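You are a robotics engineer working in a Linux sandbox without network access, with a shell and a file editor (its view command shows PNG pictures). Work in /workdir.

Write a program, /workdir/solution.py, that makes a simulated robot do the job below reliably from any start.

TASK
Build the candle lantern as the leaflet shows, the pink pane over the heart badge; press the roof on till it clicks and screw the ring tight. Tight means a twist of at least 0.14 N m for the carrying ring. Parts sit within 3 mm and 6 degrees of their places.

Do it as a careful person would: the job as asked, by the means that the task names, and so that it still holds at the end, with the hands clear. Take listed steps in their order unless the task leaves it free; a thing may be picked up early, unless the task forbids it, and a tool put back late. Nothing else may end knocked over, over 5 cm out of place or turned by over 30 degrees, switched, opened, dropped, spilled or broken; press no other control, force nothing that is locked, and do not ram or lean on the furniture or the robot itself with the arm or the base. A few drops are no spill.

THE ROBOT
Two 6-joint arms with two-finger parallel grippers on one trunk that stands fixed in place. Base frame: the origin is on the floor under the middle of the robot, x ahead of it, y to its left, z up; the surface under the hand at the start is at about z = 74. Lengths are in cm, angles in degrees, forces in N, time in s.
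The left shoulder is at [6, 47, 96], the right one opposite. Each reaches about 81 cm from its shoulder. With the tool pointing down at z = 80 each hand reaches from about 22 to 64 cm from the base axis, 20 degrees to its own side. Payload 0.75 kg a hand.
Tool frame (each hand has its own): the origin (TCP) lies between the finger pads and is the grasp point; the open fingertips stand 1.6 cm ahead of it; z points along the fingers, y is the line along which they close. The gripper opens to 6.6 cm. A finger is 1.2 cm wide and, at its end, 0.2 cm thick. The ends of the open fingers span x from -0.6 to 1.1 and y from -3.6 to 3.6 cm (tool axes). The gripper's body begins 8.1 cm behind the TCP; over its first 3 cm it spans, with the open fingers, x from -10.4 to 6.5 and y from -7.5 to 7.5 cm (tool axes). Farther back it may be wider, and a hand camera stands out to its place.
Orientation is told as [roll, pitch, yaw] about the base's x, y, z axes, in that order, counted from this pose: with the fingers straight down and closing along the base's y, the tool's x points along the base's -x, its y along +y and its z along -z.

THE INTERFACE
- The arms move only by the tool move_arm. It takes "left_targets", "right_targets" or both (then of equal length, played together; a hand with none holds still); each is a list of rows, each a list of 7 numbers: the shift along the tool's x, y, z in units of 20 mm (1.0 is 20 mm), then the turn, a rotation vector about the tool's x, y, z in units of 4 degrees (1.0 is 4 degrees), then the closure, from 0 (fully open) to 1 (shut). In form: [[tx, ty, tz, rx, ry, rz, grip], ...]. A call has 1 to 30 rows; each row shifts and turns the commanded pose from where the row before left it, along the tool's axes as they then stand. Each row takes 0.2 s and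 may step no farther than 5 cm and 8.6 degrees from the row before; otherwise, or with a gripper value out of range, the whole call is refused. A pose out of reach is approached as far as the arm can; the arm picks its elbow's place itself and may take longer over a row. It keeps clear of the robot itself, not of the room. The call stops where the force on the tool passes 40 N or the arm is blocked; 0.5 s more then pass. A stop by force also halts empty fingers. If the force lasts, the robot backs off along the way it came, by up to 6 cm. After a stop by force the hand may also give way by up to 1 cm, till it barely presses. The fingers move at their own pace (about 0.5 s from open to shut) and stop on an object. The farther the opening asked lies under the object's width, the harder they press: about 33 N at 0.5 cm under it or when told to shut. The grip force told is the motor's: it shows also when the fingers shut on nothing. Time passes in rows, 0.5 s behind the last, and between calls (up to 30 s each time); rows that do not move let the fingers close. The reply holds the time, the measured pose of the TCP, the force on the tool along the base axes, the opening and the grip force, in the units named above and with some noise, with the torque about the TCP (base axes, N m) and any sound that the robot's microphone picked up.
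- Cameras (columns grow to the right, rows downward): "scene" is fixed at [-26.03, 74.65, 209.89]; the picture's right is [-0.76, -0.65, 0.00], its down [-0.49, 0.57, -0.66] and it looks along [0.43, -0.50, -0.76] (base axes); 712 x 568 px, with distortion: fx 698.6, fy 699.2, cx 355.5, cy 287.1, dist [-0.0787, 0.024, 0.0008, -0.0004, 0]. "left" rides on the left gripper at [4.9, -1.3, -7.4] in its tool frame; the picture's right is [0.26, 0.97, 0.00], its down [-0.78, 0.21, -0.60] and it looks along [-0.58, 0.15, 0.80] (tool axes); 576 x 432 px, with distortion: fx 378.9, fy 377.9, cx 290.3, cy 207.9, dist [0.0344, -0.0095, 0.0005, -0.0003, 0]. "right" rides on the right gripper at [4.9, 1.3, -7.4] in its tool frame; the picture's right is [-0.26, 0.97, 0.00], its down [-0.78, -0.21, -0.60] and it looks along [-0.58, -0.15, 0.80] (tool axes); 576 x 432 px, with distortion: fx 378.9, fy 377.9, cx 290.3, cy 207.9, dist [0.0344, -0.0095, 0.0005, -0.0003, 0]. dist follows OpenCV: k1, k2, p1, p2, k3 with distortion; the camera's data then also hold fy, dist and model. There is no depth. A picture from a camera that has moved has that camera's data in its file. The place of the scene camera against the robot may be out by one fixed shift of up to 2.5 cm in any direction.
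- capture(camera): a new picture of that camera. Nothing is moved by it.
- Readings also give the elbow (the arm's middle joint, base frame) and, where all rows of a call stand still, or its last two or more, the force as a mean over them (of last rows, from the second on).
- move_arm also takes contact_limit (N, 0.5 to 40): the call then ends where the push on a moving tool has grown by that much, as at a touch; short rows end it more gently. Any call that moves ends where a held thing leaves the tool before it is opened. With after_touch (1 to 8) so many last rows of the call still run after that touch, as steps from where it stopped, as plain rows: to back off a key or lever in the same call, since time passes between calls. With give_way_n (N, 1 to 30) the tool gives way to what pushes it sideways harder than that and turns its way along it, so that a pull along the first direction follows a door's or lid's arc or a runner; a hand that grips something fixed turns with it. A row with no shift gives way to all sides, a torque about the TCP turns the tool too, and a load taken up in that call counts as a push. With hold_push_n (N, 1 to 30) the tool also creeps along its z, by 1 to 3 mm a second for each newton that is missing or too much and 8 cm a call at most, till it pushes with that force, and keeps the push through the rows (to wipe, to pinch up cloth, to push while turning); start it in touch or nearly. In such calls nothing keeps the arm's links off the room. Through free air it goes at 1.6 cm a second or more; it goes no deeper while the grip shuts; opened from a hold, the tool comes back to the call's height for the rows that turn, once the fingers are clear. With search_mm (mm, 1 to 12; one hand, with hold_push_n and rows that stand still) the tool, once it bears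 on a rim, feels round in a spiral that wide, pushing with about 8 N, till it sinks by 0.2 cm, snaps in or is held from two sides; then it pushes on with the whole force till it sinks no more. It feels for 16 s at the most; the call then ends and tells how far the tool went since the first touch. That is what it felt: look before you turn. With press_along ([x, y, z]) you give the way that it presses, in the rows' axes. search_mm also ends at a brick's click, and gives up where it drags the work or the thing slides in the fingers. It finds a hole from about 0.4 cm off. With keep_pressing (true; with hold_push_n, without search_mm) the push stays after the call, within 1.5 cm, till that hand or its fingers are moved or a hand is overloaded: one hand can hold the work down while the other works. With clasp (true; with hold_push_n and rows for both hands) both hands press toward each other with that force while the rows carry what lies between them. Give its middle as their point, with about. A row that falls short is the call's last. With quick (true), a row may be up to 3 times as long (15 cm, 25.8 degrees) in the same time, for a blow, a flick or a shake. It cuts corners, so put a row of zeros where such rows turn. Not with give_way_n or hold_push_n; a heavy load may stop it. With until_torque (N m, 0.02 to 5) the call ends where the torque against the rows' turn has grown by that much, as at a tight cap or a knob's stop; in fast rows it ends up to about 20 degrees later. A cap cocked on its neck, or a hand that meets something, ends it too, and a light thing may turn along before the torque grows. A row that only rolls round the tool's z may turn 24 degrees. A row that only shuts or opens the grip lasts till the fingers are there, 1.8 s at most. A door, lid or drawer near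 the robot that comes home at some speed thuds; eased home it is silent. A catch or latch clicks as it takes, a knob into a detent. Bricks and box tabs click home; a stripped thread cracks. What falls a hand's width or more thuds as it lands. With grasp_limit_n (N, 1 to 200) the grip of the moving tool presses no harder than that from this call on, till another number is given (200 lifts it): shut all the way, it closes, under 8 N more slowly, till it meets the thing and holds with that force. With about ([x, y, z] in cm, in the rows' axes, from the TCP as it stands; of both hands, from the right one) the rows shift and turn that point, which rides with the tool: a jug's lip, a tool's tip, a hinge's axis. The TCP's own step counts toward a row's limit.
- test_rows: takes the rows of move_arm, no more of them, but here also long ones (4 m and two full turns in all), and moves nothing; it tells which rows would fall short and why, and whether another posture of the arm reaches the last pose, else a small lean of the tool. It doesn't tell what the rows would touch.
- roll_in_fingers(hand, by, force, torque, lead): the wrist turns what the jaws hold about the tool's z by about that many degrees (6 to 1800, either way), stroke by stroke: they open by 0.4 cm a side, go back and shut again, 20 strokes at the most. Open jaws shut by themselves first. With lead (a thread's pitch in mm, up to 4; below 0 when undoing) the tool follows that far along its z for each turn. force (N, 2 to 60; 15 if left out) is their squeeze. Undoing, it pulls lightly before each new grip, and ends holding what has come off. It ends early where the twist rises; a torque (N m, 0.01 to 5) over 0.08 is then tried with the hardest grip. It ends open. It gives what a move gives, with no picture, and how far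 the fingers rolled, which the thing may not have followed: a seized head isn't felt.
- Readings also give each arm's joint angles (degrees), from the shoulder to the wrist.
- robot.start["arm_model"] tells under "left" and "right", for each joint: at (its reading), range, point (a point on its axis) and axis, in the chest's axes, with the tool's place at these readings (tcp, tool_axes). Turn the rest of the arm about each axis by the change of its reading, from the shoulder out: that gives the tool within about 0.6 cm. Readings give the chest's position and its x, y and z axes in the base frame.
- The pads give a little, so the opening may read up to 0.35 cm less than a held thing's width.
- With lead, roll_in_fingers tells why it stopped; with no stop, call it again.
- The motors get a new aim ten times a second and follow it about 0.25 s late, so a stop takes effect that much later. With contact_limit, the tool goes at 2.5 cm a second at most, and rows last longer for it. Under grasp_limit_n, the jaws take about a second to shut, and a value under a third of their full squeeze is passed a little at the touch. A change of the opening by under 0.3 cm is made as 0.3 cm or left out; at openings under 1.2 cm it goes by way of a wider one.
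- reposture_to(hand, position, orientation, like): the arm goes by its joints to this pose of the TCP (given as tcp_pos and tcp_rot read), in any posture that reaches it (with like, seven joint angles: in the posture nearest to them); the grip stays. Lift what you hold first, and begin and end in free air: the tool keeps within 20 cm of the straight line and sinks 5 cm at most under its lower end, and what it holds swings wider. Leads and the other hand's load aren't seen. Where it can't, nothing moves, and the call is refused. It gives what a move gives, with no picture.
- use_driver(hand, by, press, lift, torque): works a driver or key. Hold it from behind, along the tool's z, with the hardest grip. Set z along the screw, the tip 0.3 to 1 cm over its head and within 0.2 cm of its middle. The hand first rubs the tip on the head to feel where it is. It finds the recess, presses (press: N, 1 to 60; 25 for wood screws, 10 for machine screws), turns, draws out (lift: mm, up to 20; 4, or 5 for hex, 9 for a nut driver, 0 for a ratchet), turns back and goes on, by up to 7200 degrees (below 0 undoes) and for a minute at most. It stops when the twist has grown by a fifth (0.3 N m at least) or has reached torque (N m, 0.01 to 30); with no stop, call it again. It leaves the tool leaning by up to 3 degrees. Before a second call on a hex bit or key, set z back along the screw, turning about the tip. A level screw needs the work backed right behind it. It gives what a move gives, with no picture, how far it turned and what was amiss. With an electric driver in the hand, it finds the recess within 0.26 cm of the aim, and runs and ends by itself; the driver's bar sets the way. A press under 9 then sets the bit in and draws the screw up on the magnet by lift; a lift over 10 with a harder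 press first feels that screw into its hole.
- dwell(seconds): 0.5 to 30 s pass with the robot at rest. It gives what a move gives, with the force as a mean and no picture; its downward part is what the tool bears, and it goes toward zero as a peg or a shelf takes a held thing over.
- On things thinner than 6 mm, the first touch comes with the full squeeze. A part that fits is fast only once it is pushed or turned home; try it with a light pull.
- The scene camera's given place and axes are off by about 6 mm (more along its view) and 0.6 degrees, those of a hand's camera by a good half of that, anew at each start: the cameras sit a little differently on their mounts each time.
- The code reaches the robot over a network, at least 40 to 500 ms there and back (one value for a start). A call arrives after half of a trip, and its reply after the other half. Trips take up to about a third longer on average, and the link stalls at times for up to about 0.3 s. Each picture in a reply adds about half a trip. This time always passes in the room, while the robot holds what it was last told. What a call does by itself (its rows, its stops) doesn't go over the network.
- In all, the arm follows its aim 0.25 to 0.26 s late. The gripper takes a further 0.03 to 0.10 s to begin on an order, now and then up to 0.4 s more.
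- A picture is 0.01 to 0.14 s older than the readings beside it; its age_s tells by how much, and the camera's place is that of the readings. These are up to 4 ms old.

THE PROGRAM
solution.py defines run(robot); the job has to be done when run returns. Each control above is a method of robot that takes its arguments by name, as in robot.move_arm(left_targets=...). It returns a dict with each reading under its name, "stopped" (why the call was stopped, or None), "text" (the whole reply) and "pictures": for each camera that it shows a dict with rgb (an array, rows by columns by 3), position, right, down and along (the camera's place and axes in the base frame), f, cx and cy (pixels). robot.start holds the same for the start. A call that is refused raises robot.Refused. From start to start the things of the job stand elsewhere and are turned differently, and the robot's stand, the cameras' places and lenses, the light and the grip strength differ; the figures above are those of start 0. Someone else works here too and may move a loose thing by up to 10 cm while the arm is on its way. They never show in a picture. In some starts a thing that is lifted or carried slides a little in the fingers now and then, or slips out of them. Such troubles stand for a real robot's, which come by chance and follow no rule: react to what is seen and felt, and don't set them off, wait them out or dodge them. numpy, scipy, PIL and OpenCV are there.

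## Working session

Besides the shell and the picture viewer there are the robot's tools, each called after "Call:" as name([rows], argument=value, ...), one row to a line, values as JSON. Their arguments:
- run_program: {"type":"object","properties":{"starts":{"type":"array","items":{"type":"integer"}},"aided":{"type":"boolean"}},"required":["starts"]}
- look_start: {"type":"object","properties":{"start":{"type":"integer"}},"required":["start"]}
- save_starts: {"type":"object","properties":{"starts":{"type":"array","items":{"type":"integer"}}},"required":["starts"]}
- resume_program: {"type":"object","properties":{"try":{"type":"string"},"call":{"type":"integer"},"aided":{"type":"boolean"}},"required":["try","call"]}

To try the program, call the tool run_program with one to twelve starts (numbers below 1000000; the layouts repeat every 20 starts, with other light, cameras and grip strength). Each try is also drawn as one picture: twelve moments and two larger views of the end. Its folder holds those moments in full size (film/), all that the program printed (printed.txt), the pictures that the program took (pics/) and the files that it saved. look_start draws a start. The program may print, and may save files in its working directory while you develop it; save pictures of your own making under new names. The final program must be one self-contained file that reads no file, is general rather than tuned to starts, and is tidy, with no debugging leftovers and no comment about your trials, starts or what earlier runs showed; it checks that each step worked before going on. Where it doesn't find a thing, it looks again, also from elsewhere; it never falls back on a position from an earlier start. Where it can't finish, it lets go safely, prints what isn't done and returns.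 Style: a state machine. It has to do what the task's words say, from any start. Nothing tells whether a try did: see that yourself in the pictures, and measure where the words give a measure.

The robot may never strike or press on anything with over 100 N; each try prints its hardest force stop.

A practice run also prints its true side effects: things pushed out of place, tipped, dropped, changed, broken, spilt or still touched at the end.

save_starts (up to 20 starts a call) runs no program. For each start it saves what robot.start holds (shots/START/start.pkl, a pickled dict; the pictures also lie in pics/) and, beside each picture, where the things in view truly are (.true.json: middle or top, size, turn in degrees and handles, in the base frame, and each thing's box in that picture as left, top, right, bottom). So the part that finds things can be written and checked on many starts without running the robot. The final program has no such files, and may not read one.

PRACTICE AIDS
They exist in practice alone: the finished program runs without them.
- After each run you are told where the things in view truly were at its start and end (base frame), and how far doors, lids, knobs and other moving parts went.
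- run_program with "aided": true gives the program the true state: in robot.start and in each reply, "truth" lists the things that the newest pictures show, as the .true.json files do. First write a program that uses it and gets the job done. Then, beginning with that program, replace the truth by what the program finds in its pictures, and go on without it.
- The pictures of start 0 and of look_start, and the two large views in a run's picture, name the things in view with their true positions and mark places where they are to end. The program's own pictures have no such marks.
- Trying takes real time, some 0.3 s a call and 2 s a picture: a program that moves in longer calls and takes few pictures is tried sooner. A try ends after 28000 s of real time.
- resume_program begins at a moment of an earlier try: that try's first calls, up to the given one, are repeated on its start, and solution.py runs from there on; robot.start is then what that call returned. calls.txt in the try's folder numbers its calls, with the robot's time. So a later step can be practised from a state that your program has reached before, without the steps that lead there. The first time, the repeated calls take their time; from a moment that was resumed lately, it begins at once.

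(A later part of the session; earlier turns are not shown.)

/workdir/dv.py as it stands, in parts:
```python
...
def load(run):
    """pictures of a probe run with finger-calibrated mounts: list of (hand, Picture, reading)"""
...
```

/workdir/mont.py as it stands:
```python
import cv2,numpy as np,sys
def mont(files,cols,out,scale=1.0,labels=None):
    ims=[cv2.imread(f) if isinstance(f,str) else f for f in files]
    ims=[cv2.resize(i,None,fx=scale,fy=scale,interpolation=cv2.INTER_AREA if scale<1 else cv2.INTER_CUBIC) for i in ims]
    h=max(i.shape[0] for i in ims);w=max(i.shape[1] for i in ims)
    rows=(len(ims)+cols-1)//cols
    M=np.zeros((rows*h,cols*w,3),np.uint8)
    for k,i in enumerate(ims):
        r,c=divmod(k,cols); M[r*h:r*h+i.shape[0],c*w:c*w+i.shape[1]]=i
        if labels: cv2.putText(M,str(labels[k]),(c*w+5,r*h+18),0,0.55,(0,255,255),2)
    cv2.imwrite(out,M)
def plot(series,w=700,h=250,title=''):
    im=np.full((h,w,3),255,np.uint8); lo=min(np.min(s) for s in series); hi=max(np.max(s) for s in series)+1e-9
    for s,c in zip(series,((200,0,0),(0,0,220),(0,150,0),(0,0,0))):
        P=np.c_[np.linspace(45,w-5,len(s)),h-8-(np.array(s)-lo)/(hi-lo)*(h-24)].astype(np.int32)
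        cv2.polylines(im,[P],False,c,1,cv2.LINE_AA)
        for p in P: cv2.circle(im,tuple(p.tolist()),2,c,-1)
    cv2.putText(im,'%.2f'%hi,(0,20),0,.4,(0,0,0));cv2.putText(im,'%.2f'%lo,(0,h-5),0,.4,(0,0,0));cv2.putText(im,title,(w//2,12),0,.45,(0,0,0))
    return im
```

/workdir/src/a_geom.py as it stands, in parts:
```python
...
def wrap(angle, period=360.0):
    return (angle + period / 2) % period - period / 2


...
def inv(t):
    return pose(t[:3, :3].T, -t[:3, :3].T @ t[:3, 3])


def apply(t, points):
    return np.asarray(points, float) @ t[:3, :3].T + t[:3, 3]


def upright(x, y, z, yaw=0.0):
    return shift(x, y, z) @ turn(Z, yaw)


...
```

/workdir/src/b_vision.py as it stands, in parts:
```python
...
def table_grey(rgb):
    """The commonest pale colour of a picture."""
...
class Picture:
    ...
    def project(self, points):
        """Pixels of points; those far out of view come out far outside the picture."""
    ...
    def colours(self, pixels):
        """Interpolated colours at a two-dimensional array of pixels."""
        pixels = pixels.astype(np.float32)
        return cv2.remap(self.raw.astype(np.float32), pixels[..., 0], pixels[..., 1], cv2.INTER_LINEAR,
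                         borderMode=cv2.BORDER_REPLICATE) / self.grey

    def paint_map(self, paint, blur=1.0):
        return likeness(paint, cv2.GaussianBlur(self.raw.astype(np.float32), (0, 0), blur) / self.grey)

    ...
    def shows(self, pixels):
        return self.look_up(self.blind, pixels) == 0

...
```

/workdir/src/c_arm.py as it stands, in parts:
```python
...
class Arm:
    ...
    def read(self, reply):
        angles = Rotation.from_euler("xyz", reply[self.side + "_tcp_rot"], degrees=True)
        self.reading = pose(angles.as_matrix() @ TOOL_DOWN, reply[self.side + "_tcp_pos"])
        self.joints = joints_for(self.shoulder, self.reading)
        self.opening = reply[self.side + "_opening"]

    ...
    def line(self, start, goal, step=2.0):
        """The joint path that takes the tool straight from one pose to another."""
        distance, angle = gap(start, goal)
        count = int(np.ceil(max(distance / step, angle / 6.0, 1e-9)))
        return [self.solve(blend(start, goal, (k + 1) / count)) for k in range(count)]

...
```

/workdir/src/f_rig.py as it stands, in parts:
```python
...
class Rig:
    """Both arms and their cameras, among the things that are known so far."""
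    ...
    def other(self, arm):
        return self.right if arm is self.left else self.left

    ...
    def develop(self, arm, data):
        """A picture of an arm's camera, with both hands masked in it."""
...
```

Call:
run_program(starts=[1,2,4,5,6,7,8,9,12,13,14,16], aided=true)

```text
start 1: the program ran to its end; ended at 122 s after 55 calls; force stops 0; side effects: none; picture: runs/009_start1/film.png
truly, at the start (base frame, cm): lantern frame middle [48.7, -4.4, 79.9], turned 151.0 degrees; cream lantern candle middle [37.6, -21.7, 78.1], turned 81.0 degrees; pink pane middle [50.3, 23.9, 80.3], turned -77.0 degrees; yellow pane middle [40.5, 21.7, 80.3], turned -77.0 degrees; blue pane middle [55.1, 25.1, 80.3], turned -77.0 degrees; green pane middle [45.4, 22.8, 80.3], turned -77.0 degrees; lantern roof middle [51.9, -28.6, 78.3], turned -128.0 degrees; carrying ring middle [35.2, -32.5, 75.0], turned -126.0 degrees; pane board middle [47.8, 23.4, 75.5], turned -77.0 degrees; roof board middle [44.6, -24.1, 75.0], turned -102.0 degrees
truly, at the end (base frame, cm): lantern frame middle [48.7, -4.4, 79.9], turned 151.0 degrees; cream lantern candle middle [37.6, -21.7, 78.1], turned 81.0 degrees; pink pane middle [50.3, 23.9, 80.3], turned -77.0 degrees; yellow pane middle [40.5, 21.7, 80.3], turned -77.0 degrees; blue pane middle [55.1, 25.1, 80.3], turned -77.0 degrees; green pane middle [45.4, 22.8, 80.3], turned -77.0 degrees; lantern roof middle [51.9, -28.6, 78.3], turned -128.0 degrees; carrying ring middle [35.2, -32.5, 75.0], turned -126.0 degrees; roof board middle [44.6, -24.1, 75.0], turned -102.0 degrees; pane board middle [47.8, 23.4, 75.5], turned -77.0 degrees
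 3  1  1  1  0  1  2  1  1  1  2 
frame err [-0.45 -0.75] -0.2595292420099611

start 2: the program ran to its end; ended at 128 s after 55 calls; force stops 0; side effects: none; picture: runs/009_start2/film.png
truly, at the start (base frame, cm): lantern frame middle [31.9, -0.7, 79.9], turned 95.0 degrees; cream lantern candle middle [43.6, -14.6, 75.9], turned -162.0 degrees; pink pane middle [38.8, 15.9, 80.3], turned -104.0 degrees; yellow pane middle [29.1, 18.3, 80.3], turned -104.0 degrees; blue pane middle [43.6, 14.6, 80.3], turned -104.0 degrees; green pane middle [33.9, 17.1, 80.3], turned -104.0 degrees; lantern roof middle [46.1, -39.0, 78.1], turned -122.0 degrees; carrying ring middle [29.2, -28.5, 75.9], turned -82.0 degrees; pane board middle [36.4, 16.5, 75.5], turned -104.0 degrees; roof board middle [38.6, -30.7, 75.0], turned -73.0 degrees
truly, at the end (base frame, cm): lantern frame middle [31.9, -0.7, 79.9], turned 95.0 degrees; cream lantern candle middle [43.3, -0.6, 75.9], turned -51.0 degrees; pink pane middle [38.8, 15.9, 80.3], turned -104.0 degrees; yellow pane middle [29.1, 18.3, 80.3], turned -104.0 degrees; blue pane middle [43.6, 14.6, 80.3], turned -104.0 degrees; green pane middle [33.9, 17.1, 80.3], turned -104.0 degrees; lantern roof middle [46.1, -39.0, 78.1], turned -122.0 degrees; roof board middle [38.6, -30.7, 75.0], turned -73.0 degrees; pane board middle [36.4, 16.5, 75.5], turned -104.0 degrees
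 0  1  2  0  0  0  1  1  4  1  2  4 
frame err [0.04 0.11] 0.36780320780555087

start 4: the program ran to its end; ended at 126 s after 54 calls; force stops 0; side effects: none; picture: runs/009_start4/film.png
truly, at the start (base frame, cm): lantern frame middle [46.5, 1.0, 79.9], turned 162.0 degrees; cream lantern candle middle [30.2, -17.0, 78.1], turned 145.0 degrees; pink pane middle [51.4, 19.0, 80.3], turned -93.0 degrees; yellow pane middle [41.5, 19.5, 80.3], turned -93.0 degrees; blue pane middle [56.4, 18.8, 80.3], turned -93.0 degrees; green pane middle [46.4, 19.3, 80.3], turned -93.0 degrees; lantern roof middle [49.2, -13.4, 77.9], turned -3.0 degrees; carrying ring middle [32.3, -34.0, 75.0], turned -114.0 degrees; pane board middle [48.9, 19.1, 75.5], turned -93.0 degrees; roof board middle [39.8, -23.1, 75.0], turned -84.0 degrees
truly, at the end (base frame, cm): lantern frame middle [46.5, 1.0, 79.9], turned 162.0 degrees; cream lantern candle middle [30.2, -17.0, 78.1], turned 145.0 degrees; pink pane middle [51.4, 19.0, 80.3], turned -93.0 degrees; yellow pane middle [41.5, 19.5, 80.3], turned -93.0 degrees; blue pane middle [56.4, 18.8, 80.3], turned -93.0 degrees; green pane middle [46.4, 19.3, 80.3], turned -93.0 degrees; lantern roof middle [49.2, -13.4, 77.9], turned -3.0 degrees; carrying ring middle [32.3, -34.0, 75.0], turned -114.0 degrees; roof board middle [39.8, -23.1, 75.0], turned -84.0 degrees
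 1  0  2  1  0  0  1  0  1  2  2  2 
frame err [0.33 0.04] 0.49811060181403377

start 5: the program ran to its end; ended at 124 s after 55 calls; force stops 0; side effects: none; picture: runs/009_start5/film.png
truly, at the start (base frame, cm): lantern frame middle [54.6, -2.2, 79.9], turned -50.0 degrees; cream lantern candle middle [40.4, -16.3, 78.1], turned 54.0 degrees; pink pane middle [41.4, 22.4, 80.3], turned -110.0 degrees; yellow pane middle [32.0, 25.7, 80.3], turned -110.0 degrees; blue pane middle [46.1, 20.7, 80.3], turned -110.0 degrees; green pane middle [36.7, 24.0, 80.3], turned -110.0 degrees; lantern roof middle [50.7, -30.2, 78.3], turned -142.0 degrees; carrying ring middle [35.6, -30.0, 75.6], turned -163.0 degrees; pane board middle [39.1, 23.2, 75.5], turned -110.0 degrees; roof board middle [45.1, -24.0, 75.0], turned -105.0 degrees
truly, at the end (base frame, cm): cream lantern candle middle [40.4, -16.3, 78.1], turned 54.0 degrees; pink pane middle [41.4, 22.4, 80.3], turned -110.0 degrees; yellow pane middle [32.0, 25.7, 80.3], turned -110.0 degrees; blue pane middle [46.1, 20.7, 80.3], turned -110.0 degrees; green pane middle [36.7, 24.0, 80.3], turned -110.0 degrees; lantern roof middle [50.7, -30.2, 78.3], turned -142.0 degrees; carrying ring middle [35.6, -30.0, 75.6], turned -163.0 degrees; pane board middle [39.1, 23.2, 75.5], turned -110.0 degrees; roof board middle [45.1, -24.0, 75.0], turned -105.0 degrees
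 0  1  0  1  0  1  0  0  2  4 
frame err [-0.18  0.22] -0.1556605153732562

start 6: the program ran to its end; ended at 147 s after 55 calls; force stops 0; side effects: none; picture: runs/009_start6/film.png
truly, at the start (base frame, cm): lantern frame middle [45.8, -1.4, 79.9], turned 99.0 degrees; cream lantern candle middle [35.3, -33.4, 75.9], turned 0.0 degrees; pink pane middle [42.6, 21.5, 80.3], turned -114.0 degrees; yellow pane middle [33.5, 25.7, 80.3], turned -114.0 degrees; blue pane middle [47.1, 19.5, 80.3], turned -114.0 degrees; green pane middle [38.0, 23.6, 80.3], turned -114.0 degrees; lantern roof middle [53.6, -26.8, 78.0], turned 148.0 degrees; carrying ring middle [42.5, -15.1, 75.9], turned 31.0 degrees; pane board middle [40.3, 22.6, 75.5], turned -114.0 degrees; roof board middle [43.7, -19.5, 75.0], turned -89.0 degrees
truly, at the end (base frame, cm): lantern frame middle [45.8, -1.4, 79.9], turned 99.0 degrees; cream lantern candle middle [35.3, -33.4, 75.9], turned 0.0 degrees; pink pane middle [42.6, 21.5, 80.3], turned -114.0 degrees; yellow pane middle [33.5, 25.7, 80.3], turned -114.0 degrees; blue pane middle [47.1, 19.5, 80.3], turned -114.0 degrees; green pane middle [38.0, 23.6, 80.3], turned -114.0 degrees; lantern roof middle [53.6, -26.8, 78.0], turned 148.0 degrees; carrying ring middle [42.5, -15.1, 75.9], turned 31.0 degrees; pane board middle [40.3, 22.6, 75.5], turned -114.0 degrees; roof board middle [43.7, -19.5, 75.0], turned -89.0 degrees
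 0  1  0  0  0  0  1  0  1  1  1  1 
frame err [-0.34  0.03] 0.48183076524252044

start 7: the program ran to its end; ended at 125 s after 55 calls; force stops 0; side effects: none; picture: runs/009_start7/film.png
truly, at the start (base frame, cm): lantern frame middle [48.1, -3.7, 79.9], turned -42.0 degrees; cream lantern candle middle [35.2, -34.0, 76.9], turned 122.0 degrees; pink pane middle [47.0, 27.0, 80.3], turned -100.0 degrees; yellow pane middle [37.2, 28.8, 80.3], turned -100.0 degrees; blue pane middle [51.9, 26.1, 80.3], turned -100.0 degrees; green pane middle [42.1, 27.9, 80.3], turned -100.0 degrees; lantern roof middle [53.1, -22.5, 78.3], turned -50.0 degrees; carrying ring middle [31.5, -20.7, 75.3], turned -96.0 degrees; roof board middle [43.8, -24.3, 75.0], turned -95.0 degrees; pane board middle [44.5, 27.4, 75.5], turned -100.0 degrees; lantern leaflet middle [75.2, -8.1, 87.3], turned -90.0 degrees
truly, at the end (base frame, cm): lantern frame middle [48.1, -3.7, 79.9], turned -42.0 degrees; cream lantern candle middle [35.2, -34.0, 76.9], turned 122.0 degrees; pink pane middle [47.0, 27.0, 80.3], turned -100.0 degrees; yellow pane middle [37.2, 28.8, 80.3], turned -100.0 degrees; blue pane middle [51.9, 26.1, 80.3], turned -100.0 degrees; green pane middle [42.1, 27.9, 80.3], turned -100.0 degrees; lantern roof middle [47.5, -24.8, 78.3], turned -49.0 degrees; carrying ring middle [31.5, -20.7, 75.3], turned -96.0 degrees; pane board middle [44.5, 27.4, 75.5], turned -100.0 degrees; roof board middle [43.8, -24.3, 75.0], turned -95.0 degrees
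 2  5  1  1  0  0  1  0  2  2  7 
frame err [-0.08  0.14] -0.5781572722158614

start 8: the program crashed; ended at 103 s after 49 calls; force stops 0; side effects: none; picture: runs/009_start8/film.png
truly, at the start (base frame, cm): lantern frame middle [38.9, -0.8, 79.9], turned -31.0 degrees; cream lantern candle middle [28.8, -9.2, 75.9], turned -174.0 degrees; pink pane middle [43.7, 20.6, 80.3], turned -73.0 degrees; yellow pane middle [34.1, 17.7, 80.3], turned -73.0 degrees; blue pane middle [48.5, 22.0, 80.3], turned -73.0 degrees; green pane middle [38.9, 19.1, 80.3], turned -73.0 degrees; lantern roof middle [41.8, -20.7, 78.3], turned -52.0 degrees; carrying ring middle [20.0, -24.9, 75.0], turned -173.0 degrees; pane board middle [41.3, 19.8, 75.5], turned -73.0 degrees; roof board middle [32.1, -23.4, 75.0], turned -79.0 degrees; lantern leaflet middle [68.3, -3.8, 87.3], turned -98.0 degrees
truly, at the end (base frame, cm): lantern frame middle [38.9, -0.8, 79.9], turned -31.0 degrees; cream lantern candle middle [28.8, -9.2, 75.9], turned -174.0 degrees; pink pane middle [43.7, 20.6, 80.3], turned -73.0 degrees; yellow pane middle [34.1, 17.7, 80.3], turned -73.0 degrees; blue pane middle [48.5, 22.0, 80.3], turned -73.0 degrees; green pane middle [38.9, 19.1, 80.3], turned -73.0 degrees; lantern roof middle [41.8, -20.7, 78.3], turned -52.0 degrees; carrying ring middle [20.0, -24.9, 75.0], turned -173.0 degrees; roof board middle [32.1, -23.4, 75.0], turned -79.0 degrees; pane board middle [41.3, 19.8, 75.5], turned -73.0 degrees; brass candle cup middle [37.5, -66.3, 75.6], turned -90.0 degrees
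 3  0  2  0  1  1  3  3  1  0  2  5 Traceback (most recent call last):
  File "<frozen runpy>", line 203, in _run_module_as_main
  File "<frozen runpy>", line 88, in _run_code
  File "solution.py", line 950, in run
    view(arm,np.array(truth[n]['centre']),(20,24,28,34),yaw,lean,n)
    ~~~~^^^^^^^^^^^^^^^^^^^^^^^^^^^^^^^^^^^^^^^^^^^^^^^^^^^^^^^^^^^
  File "solution.py", line 940, in view
    rig.travel(arm,q); return shot(arm,tag)
    ~~~~~~~~~~^^^^^^^
  File "solution.py", line 794, in travel
    self.follow(arm, arm.sweep(arm.joints, joints))
    ~~~~~~~~~~~^^^^^^^^^^^^^^^^^^^^^^^^^^^^^^^^^^^^
  File "solution.py", line 777, in follow
    raise Setback(f"the {arm.side} arm was stopped: {stopped}")
<run_path>.Setback: the right arm was stopped: right hand out of reach, approached as far as the arm can

start 9: the program ran to its end; ended at 118 s after 54 calls; force stops 0; side effects: none; picture: runs/009_start9/film.png
truly, at the start (base frame, cm): lantern frame middle [51.6, -2.8, 79.9], turned -9.0 degrees; cream lantern candle middle [32.3, -19.1, 75.9], turned 75.0 degrees; pink pane middle [47.5, 19.2, 80.3], turned -91.0 degrees; yellow pane middle [37.5, 19.4, 80.3], turned -91.0 degrees; blue pane middle [52.5, 19.1, 80.3], turned -91.0 degrees; green pane middle [42.5, 19.3, 80.3], turned -91.0 degrees; lantern roof middle [50.1, -24.2, 78.3], turned 58.0 degrees; carrying ring middle [42.4, -36.8, 75.4], turned 48.0 degrees; roof board middle [48.7, -26.7, 75.0], turned -82.0 degrees; pane board middle [45.0, 19.3, 75.5], turned -91.0 degrees
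truly, at the end (base frame, cm): lantern frame middle [51.6, -2.8, 79.9], turned -9.0 degrees; cream lantern candle middle [32.3, -19.1, 75.9], turned 75.0 degrees; pink pane middle [47.5, 19.2, 80.3], turned -91.0 degrees; yellow pane middle [37.5, 19.4, 80.3], turned -91.0 degrees; blue pane middle [52.5, 19.1, 80.3], turned -91.0 degrees; green pane middle [42.5, 19.3, 80.3], turned -91.0 degrees; lantern roof middle [48.4, -26.6, 78.3], turned 59.0 degrees; carrying ring middle [42.4, -36.8, 75.4], turned 48.0 degrees; roof board middle [48.7, -26.7, 75.0], turned -82.0 degrees; pane board middle [45.0, 19.3, 75.5], turned -91.0 degrees
 0  1  1  1  1  1  0  0  3  2  4 
frame err [0.   0.24] -0.3937433624226401

start 12: the program ran to its end; ended at 122 s after 54 calls; force stops 0; side effects: none; picture: runs/009_start12/film.png
truly, at the start (base frame, cm): lantern frame middle [34.0, 0.6, 79.9], turned -107.0 degrees; cream lantern candle middle [50.3, -26.6, 76.9], turned 53.0 degrees; pink pane middle [42.5, 21.3, 80.3], turned -92.0 degrees; yellow pane middle [32.5, 21.6, 80.3], turned -92.0 degrees; blue pane middle [47.5, 21.2, 80.3], turned -92.0 degrees; green pane middle [37.5, 21.5, 80.3], turned -92.0 degrees; lantern roof middle [31.8, -22.5, 78.3], turned -108.0 degrees; carrying ring middle [44.1, -38.4, 75.1], turned 49.0 degrees; pane board middle [40.0, 21.4, 75.5], turned -92.0 degrees; roof board middle [37.0, -29.1, 75.0], turned -77.0 degrees
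truly, at the end (base frame, cm): lantern frame middle [34.0, 0.6, 79.9], turned -107.0 degrees; cream lantern candle middle [50.3, -26.6, 76.9], turned 53.0 degrees; pink pane middle [42.5, 21.3, 80.3], turned -92.0 degrees; yellow pane middle [32.5, 21.6, 80.3], turned -92.0 degrees; blue pane middle [47.5, 21.2, 80.3], turned -92.0 degrees; green pane middle [37.5, 21.5, 80.3], turned -92.0 degrees; lantern roof middle [31.8, -22.5, 78.3], turned -108.0 degrees; carrying ring middle [44.1, -38.4, 75.1], turned 49.0 degrees; roof board middle [37.0, -29.1, 75.0], turned -77.0 degrees; pane board middle [40.0, 21.4, 75.5], turned -92.0 degrees
 1  0  1  1  1  0  1  1  1  1  3  3 
frame err [0.04 0.47] 1.0857912959909584

start 13: the program ran to its end; ended at 121 s after 55 calls; force stops 0; side effects: none; picture: runs/009_start13/film.png
truly, at the start (base frame, cm): lantern frame middle [47.7, 2.7, 79.9], turned 82.0 degrees; cream lantern candle middle [44.4, -12.3, 78.1], turned 131.0 degrees; pink pane middle [47.7, 20.9, 80.3], turned -104.0 degrees; yellow pane middle [38.0, 23.3, 80.3], turned -104.0 degrees; blue pane middle [52.6, 19.7, 80.3], turned -104.0 degrees; green pane middle [42.9, 22.1, 80.3], turned -104.0 degrees; lantern roof middle [46.1, -29.1, 78.2], turned 102.0 degrees; carrying ring middle [53.3, -9.2, 75.3], turned -28.0 degrees; pane board middle [45.3, 21.5, 75.5], turned -104.0 degrees; roof board middle [43.6, -19.9, 75.0], turned -82.0 degrees
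truly, at the end (base frame, cm): lantern frame middle [47.7, 2.7, 79.9], turned 82.0 degrees; cream lantern candle middle [44.4, -12.3, 78.1], turned 131.0 degrees; pink pane middle [47.7, 20.9, 80.3], turned -104.0 degrees; yellow pane middle [38.0, 23.3, 80.3], turned -104.0 degrees; blue pane middle [52.6, 19.7, 80.3], turned -104.0 degrees; green pane middle [42.9, 22.1, 80.3], turned -104.0 degrees; lantern roof middle [46.1, -29.1, 78.2], turned 102.0 degrees; carrying ring middle [53.3, -9.2, 75.3], turned -28.0 degrees; pane board middle [45.3, 21.5, 75.5], turned -104.0 degrees; roof board middle [43.6, -19.9, 75.0], turned -82.0 degrees
 0  3  0  1  1  1  0  1  2  2  2 
frame err [0.11 0.09] 0.22977424264436763

start 14: the program ran to its end; ended at 126 s after 55 calls; force stops 0; side effects: none; picture: runs/009_start14/film.png
truly, at the start (base frame, cm): lantern frame middle [45.4, 2.6, 79.9], turned 31.0 degrees; cream lantern candle middle [47.3, -8.6, 75.9], turned 177.0 degrees; pink pane middle [46.9, 23.4, 80.3], turned -116.0 degrees; yellow pane middle [38.0, 27.8, 80.3], turned -116.0 degrees; blue pane middle [51.4, 21.2, 80.3], turned -116.0 degrees; green pane middle [42.4, 25.6, 80.3], turned -116.0 degrees; lantern roof middle [45.5, -27.5, 78.2], turned 173.0 degrees; carrying ring middle [52.1, -18.5, 74.7], turned -124.0 degrees; roof board middle [38.1, -22.2, 75.0], turned -96.0 degrees; pane board middle [44.7, 24.5, 75.5], turned -116.0 degrees; lantern leaflet middle [69.4, 4.7, 87.3], turned -92.0 degrees
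truly, at the end (base frame, cm): lantern frame middle [45.4, 2.6, 79.9], turned 31.0 degrees; cream lantern candle middle [47.3, -8.6, 75.9], turned 177.0 degrees; pink pane middle [46.9, 23.4, 80.3], turned -116.0 degrees; yellow pane middle [38.0, 27.8, 80.3], turned -116.0 degrees; blue pane middle [51.4, 21.2, 80.3], turned -116.0 degrees; green pane middle [42.4, 25.6, 80.3], turned -116.0 degrees; lantern roof middle [45.5, -27.5, 78.2], turned 173.0 degrees; carrying ring middle [52.1, -18.5, 74.7], turned -124.0 degrees; roof board middle [38.1, -22.2, 75.0], turned -96.0 degrees; pane board middle [44.7, 24.5, 75.5], turned -116.0 degrees
 0  0  0  1  1  1  1  1  0  3  2  3 
frame err [-0.23  0.23] 0.36809364566975944

start 16: the program ran to its end; ended at 123 s after 55 calls; force stops 0; side effects: none; picture: runs/009_start16/film.png
truly, at the start (base frame, cm): lantern frame middle [45.4, 2.9, 79.9], turned 161.0 degrees; cream lantern candle middle [40.9, -9.4, 75.9], turned -24.0 degrees; pink pane middle [47.2, 24.7, 80.3], turned -57.0 degrees; yellow pane middle [38.8, 19.3, 80.3], turned -57.0 degrees; blue pane middle [51.4, 27.3, 80.3], turned -57.0 degrees; green pane middle [43.0, 22.0, 80.3], turned -57.0 degrees; lantern roof middle [50.0, -29.2, 78.3], turned 111.0 degrees; carrying ring middle [31.7, -31.7, 74.7], turned 53.0 degrees; roof board middle [42.4, -24.7, 75.0], turned -111.0 degrees; pane board middle [45.1, 23.3, 75.5], turned -57.0 degrees
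truly, at the end (base frame, cm): lantern frame middle [45.4, 2.9, 79.9], turned 161.0 degrees; cream lantern candle middle [40.9, -9.4, 75.9], turned -24.0 degrees; pink pane middle [47.2, 24.7, 80.3], turned -57.0 degrees; yellow pane middle [38.8, 19.3, 80.3], turned -57.0 degrees; blue pane middle [51.4, 27.3, 80.3], turned -57.0 degrees; green pane middle [43.0, 22.0, 80.3], turned -57.0 degrees; lantern roof middle [50.0, -29.2, 78.3], turned 111.0 degrees; carrying ring middle [31.7, -31.7, 74.7], turned 53.0 degrees; roof board middle [42.4, -24.7, 75.0], turned -111.0 degrees; pane board middle [45.1, 23.3, 75.5], turned -57.0 degrees
 1  0  1  1  1  0  0  1  1  2  1  3 
frame err [-0.06 -0.51] -0.945218465366068
```

```bash
cd /workdir; cat > ds.py <<'EOF'
import glob,pickle,time
from mont import mont
for f in sorted(glob.glob('/workdir/src/[a-z]_*.py')): exec(compile(open(f).read(),f,'exec'))
np.set_printoptions(precision=2,suppress=True,linewidth=170)
import dv
draw,crop,fit_dims=dv.draw,dv.crop,dv.fit_dims
STARTS=[0,1,2,3,4,5,6,7,9,10,12,13,14,16,18]
def dataset(s):
    st,keep,truth,state,cov,mounts=pickle.load(open(glob.glob(f'/workdir/runs/00[89]_start{s}/log.pkl')[0],'rb'))
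    class R: start=st
    rig=Rig(R,{}); rig.left.error,rig.right.error=state[:12],state[12:24]; rig.left.mount,rig.right.mount=mounts
    for a in rig.arms: a.greys=[table_grey(k[2]['rgb']) for k in keep if k[1]==a.side][:4]
    out=[]
    for tag,side,d,op,oj,tr in keep:
        a=getattr(rig,side); rig.other(a).joints=oj; p=rig.develop(a,d); p.tag=tag; p.truth={t['name']:t for t in tr}; out.append(p)
    t=truth['lantern frame']; W=upright(*state[24:26],74,t['yaw']+wrap(state[26]-t['yaw'],90))@inv(upright(*t['centre'][:2],74,t['yaw']))
    return rig,out,truth,W
EOF
cat > p1.py <<'EOF'
from ds import *
ims=[]
for s,tag,k in((0,'lantern roof',1),(3,'lantern roof',1),(6,'lantern roof',1),(13,'lantern roof',1),(0,'carrying ring',0),(3,'carrying ring',1),(7,'carrying ring',0),(7,'carrying ring',1),(4,'carrying ring',1),(9,'carrying ring',1),(13,'carrying ring',1),(5,'carrying ring',1)):
    rig,P,T,W=dataset(s); p=[p for p in P if p.tag==tag][k]; sc=1.5 if 'roof' in tag else 3
    ims.append(crop(draw(p,[],sc),p,apply(W,p.truth[tag]['centre']),sc,190))
mont(ims,4,'v/a.png')
EOF
python p1.py; tail -3 runs/009_start8/calls.txt | cut -c1-300
```

```text
47 100.8 s move_arm
48 100.9 s capture
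49 102.7 s move_arm
```

View /workdir/v/a.png

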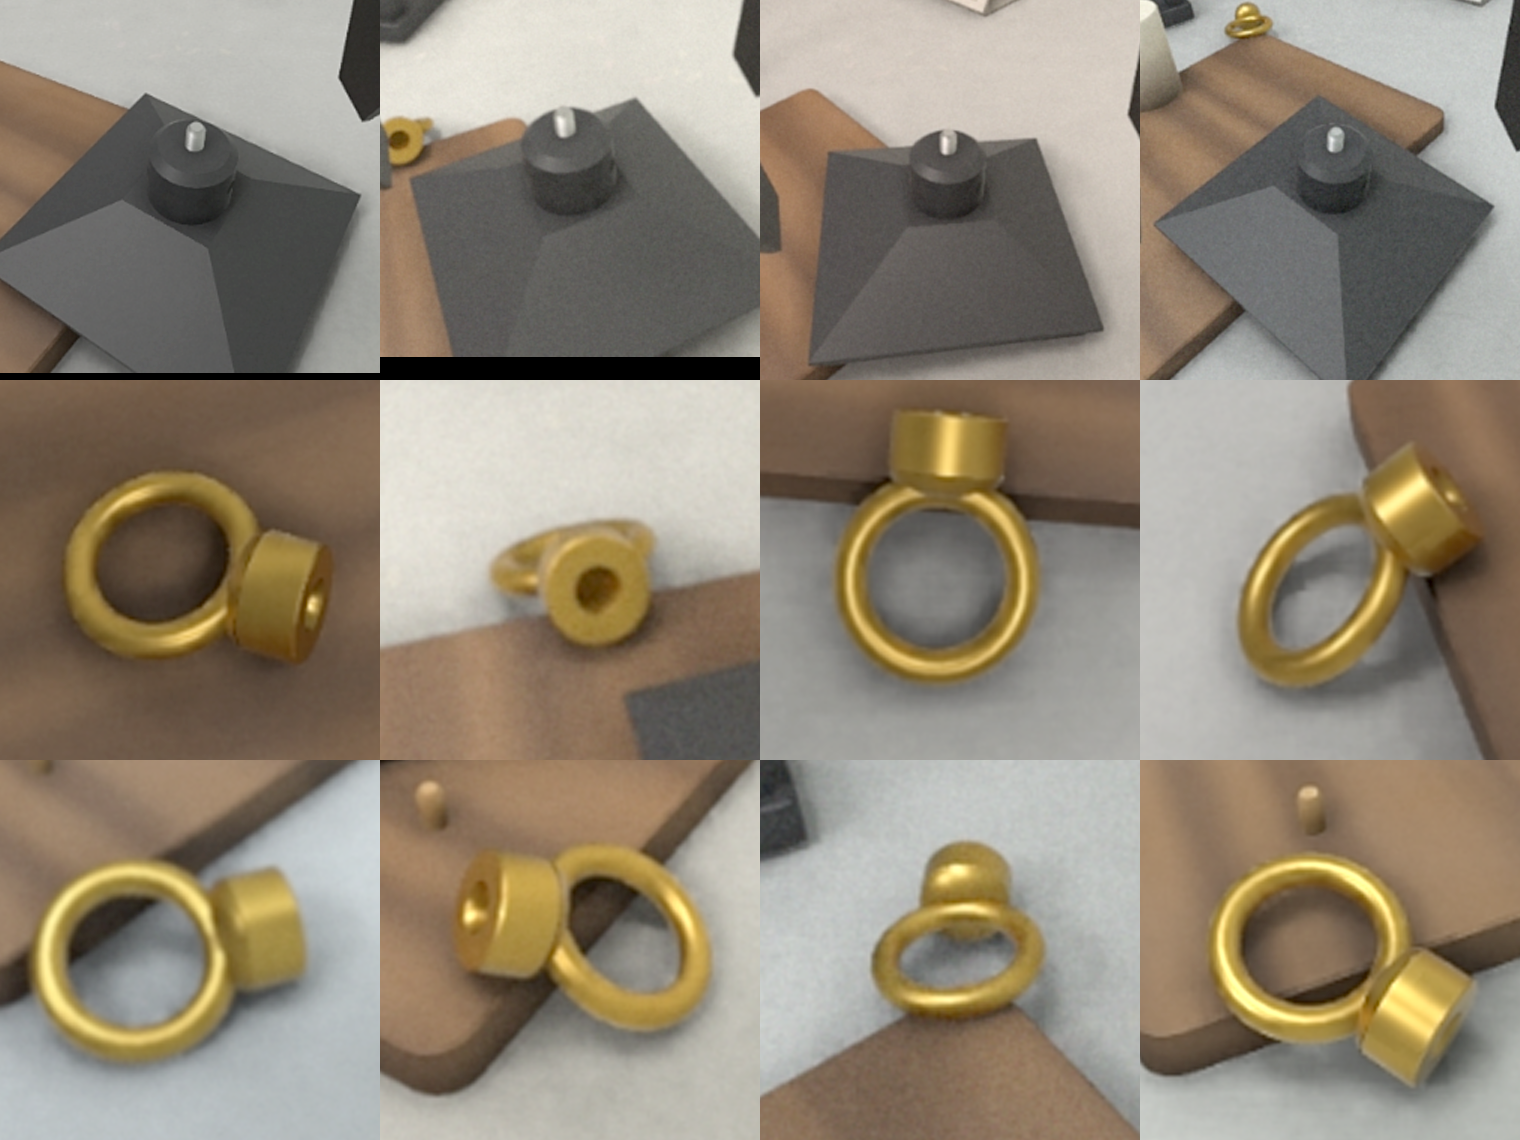

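```bash
cd /workdir; cat > p1.py <<'EOF'
from ds import *
ims=[]
cols={'yellow':(0,255,255),'pink':(200,0,255),'green':(0,200,0),'blue':(255,80,0),'wood':(0,70,130),'cream':(255,255,255),'black':(70,70,70)}
for s,k in((0,1),(2,3),(6,1),(7,3),(12,3),(18,3),(14,4),(16,10),(9,-1),(10,-1)):
    rig,P,T,W=dataset(s); p=P[k]
    im=np.zeros(p.raw.shape)
    for c,v in cols.items(): im+=p.paint_map(c)[...,None]*np.array(v)
    ims+=[p.raw[::-1,::-1,::-1],np.clip(im,0,255).astype(np.uint8)[::-1,::-1]]
mont(ims,4,'v/a.png',.62)
EOF
python p1.py
```

```text
(no output)
```

View /workdir/v/a.png

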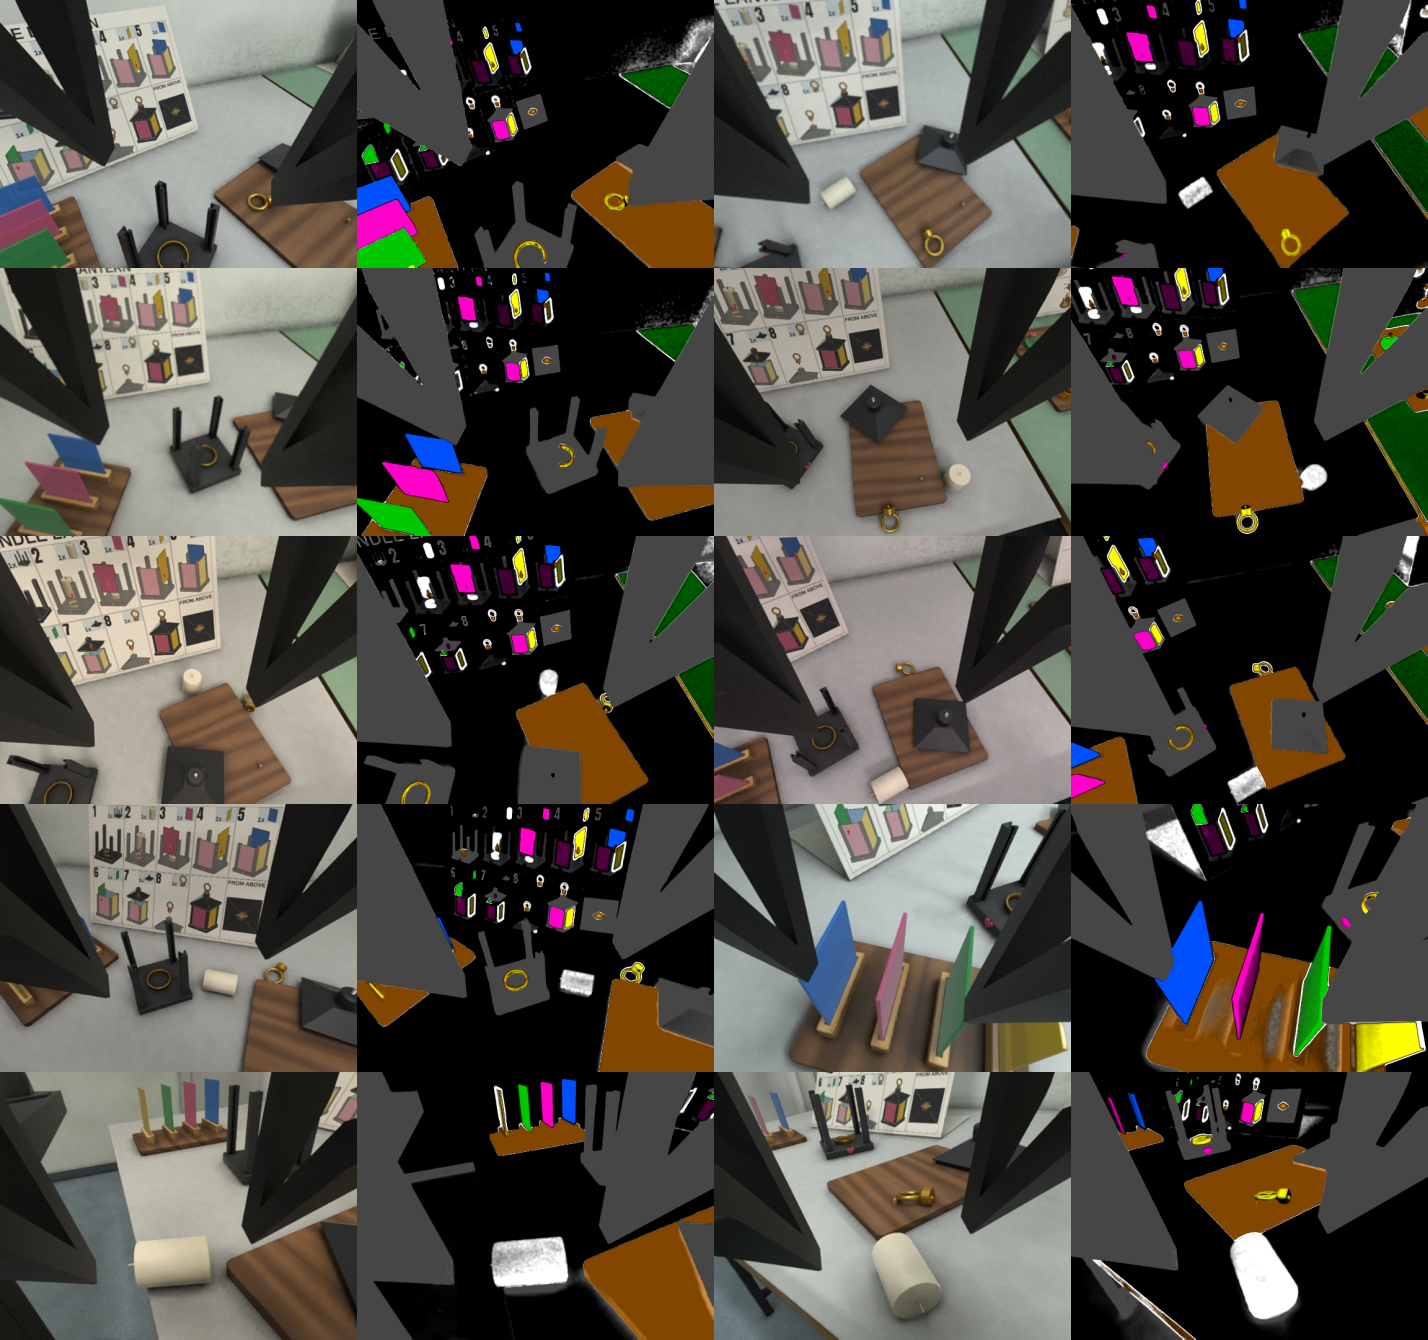

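```bash
cd /workdir; cat > p1.py <<'EOF'
from ds import *
ims=[]
for s in(7,14,18):
    rig,P,T,W=dataset(s); t=T['lantern leaflet']; L=W@upright(*t['centre'][:2],74,t['yaw'])
    u,v=np.meshgrid(np.arange(-23,23,.06),np.arange(1.05,-.05,-.06/28.2))
    G=apply(L,np.stack([u,-9.65*(1-v),26.5*v],-1)); acc=np.zeros(G.shape);n=np.zeros(G.shape[:2])
    for p in P[:6]:
        px=p.project(G); w=p.shows(px); acc+=p.colours(px)*w[...,None]; n+=w
    im=np.clip(acc/np.maximum(n,1)[...,None]*170,0,255).astype(np.uint8)[...,::-1].copy()
    if s==7:
      for x in range(-20,21,5): cv2.putText(im,str(x),(int((x+23)/.06),12),0,.4,(0,0,255)); cv2.line(im,(int((x+23)/.06),14),(int((x+23)/.06),24),(0,0,255))
    ims.append(im)
mont(ims,2,'v/a.png')
EOF
python p1.py
```

```text
(no output)
```

View /workdir/v/a.png

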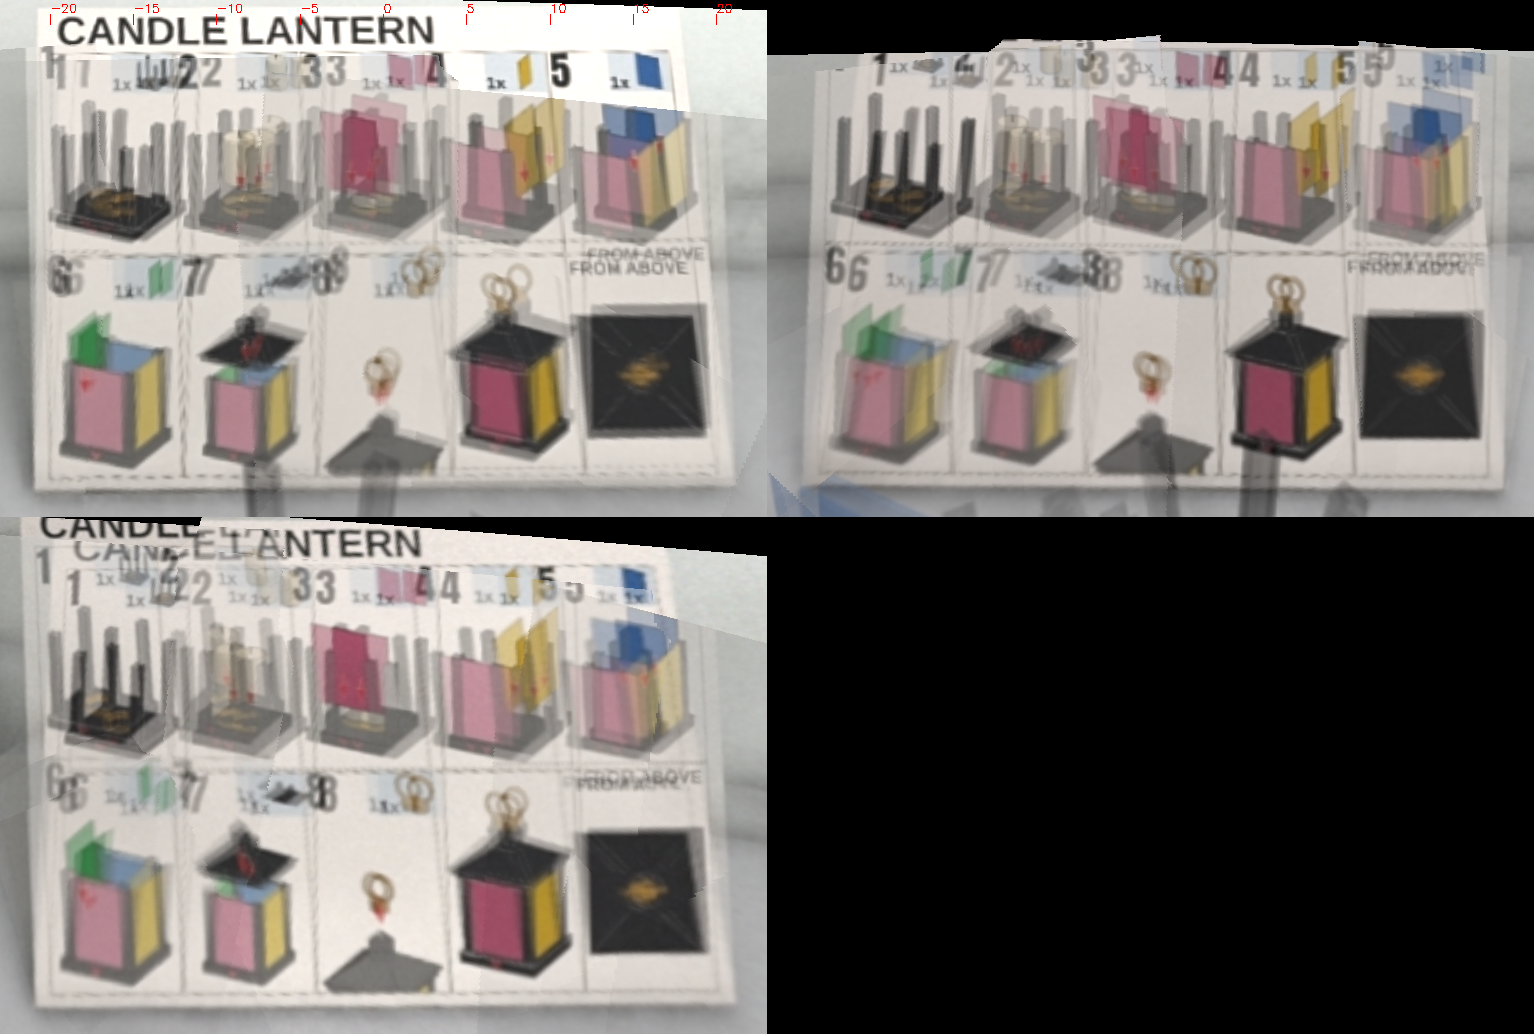

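```bash
cd /workdir; cat > p1.py <<'EOF'
from ds import *
D=[dataset(s) for s in(7,14,18)]
def rect(d,foot,top,res):
    rig,P,T,W=d; t=T['lantern leaflet']; L=W@upright(*t['centre'][:2],74,t['yaw'])
    u,z=np.meshgrid(np.arange(-23,23,res),np.arange(28,-1,-res))
    G=apply(L,np.stack([u,foot+(top-foot)*z/26.5,z],-1)); C=[];Wt=[]
    for p in P[:6]:
        px=p.project(G); Wt.append(p.shows(px)[...,None]); C.append(p.colours(px))
    C=np.array(C);Wt=np.array(Wt);n=Wt.sum(0);m=(C*Wt).sum(0)/np.maximum(n,1)
    inner=(abs(u)<19)&(z>4)&(z<24)
    return m,(abs(C-m)*Wt).sum(0)[inner].sum()/n[inner].sum()
for foot in(-10,-9.65,-9.3):
    print(foot,[round(np.mean([rect(d,foot,top,.25)[1] for d in D]),4) for top in(2,3,4,5,6,7)])
best=min(((np.mean([rect(d,-9.65,top,.25)[1] for d in D]),top) for top in np.arange(2,8,.25)));print(best)
im=np.clip(rect(D[0],-9.65,best[1],.05)[0]*170,0,255).astype(np.uint8)[...,::-1].copy()
for x in range(-20,21,2): cv2.putText(im,str(x),(int((x+23)/.05)-6,12),0,.4,(0,0,255)); cv2.line(im,(int((x+23)/.05),14),(int((x+23)/.05),600),(255,0,0))
for z in range(0,28,2): cv2.putText(im,str(z),(0,int((28-z)/.05)+4),0,.4,(0,0,255)); cv2.line(im,(20,int((28-z)/.05)),(920,int((28-z)/.05)),(255,0,0))
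cv2.imwrite('v/a.png',im)
EOF
python p1.py
```

```text
-10 [np.float64(0.3956), np.float64(0.3547), np.float64(0.2993), np.float64(0.2423), np.float64(0.2402), np.float64(0.2859)]
-9.65 [np.float64(0.3803), np.float64(0.3369), np.float64(0.2819), np.float64(0.2363), np.float64(0.2501), np.float64(0.3036)]
-9.3 [np.float64(0.3659), np.float64(0.3219), np.float64(0.2703), np.float64(0.2393), np.float64(0.2684), np.float64(0.3228)]
(np.float64(0.23351029003471638), np.float64(5.25))
```

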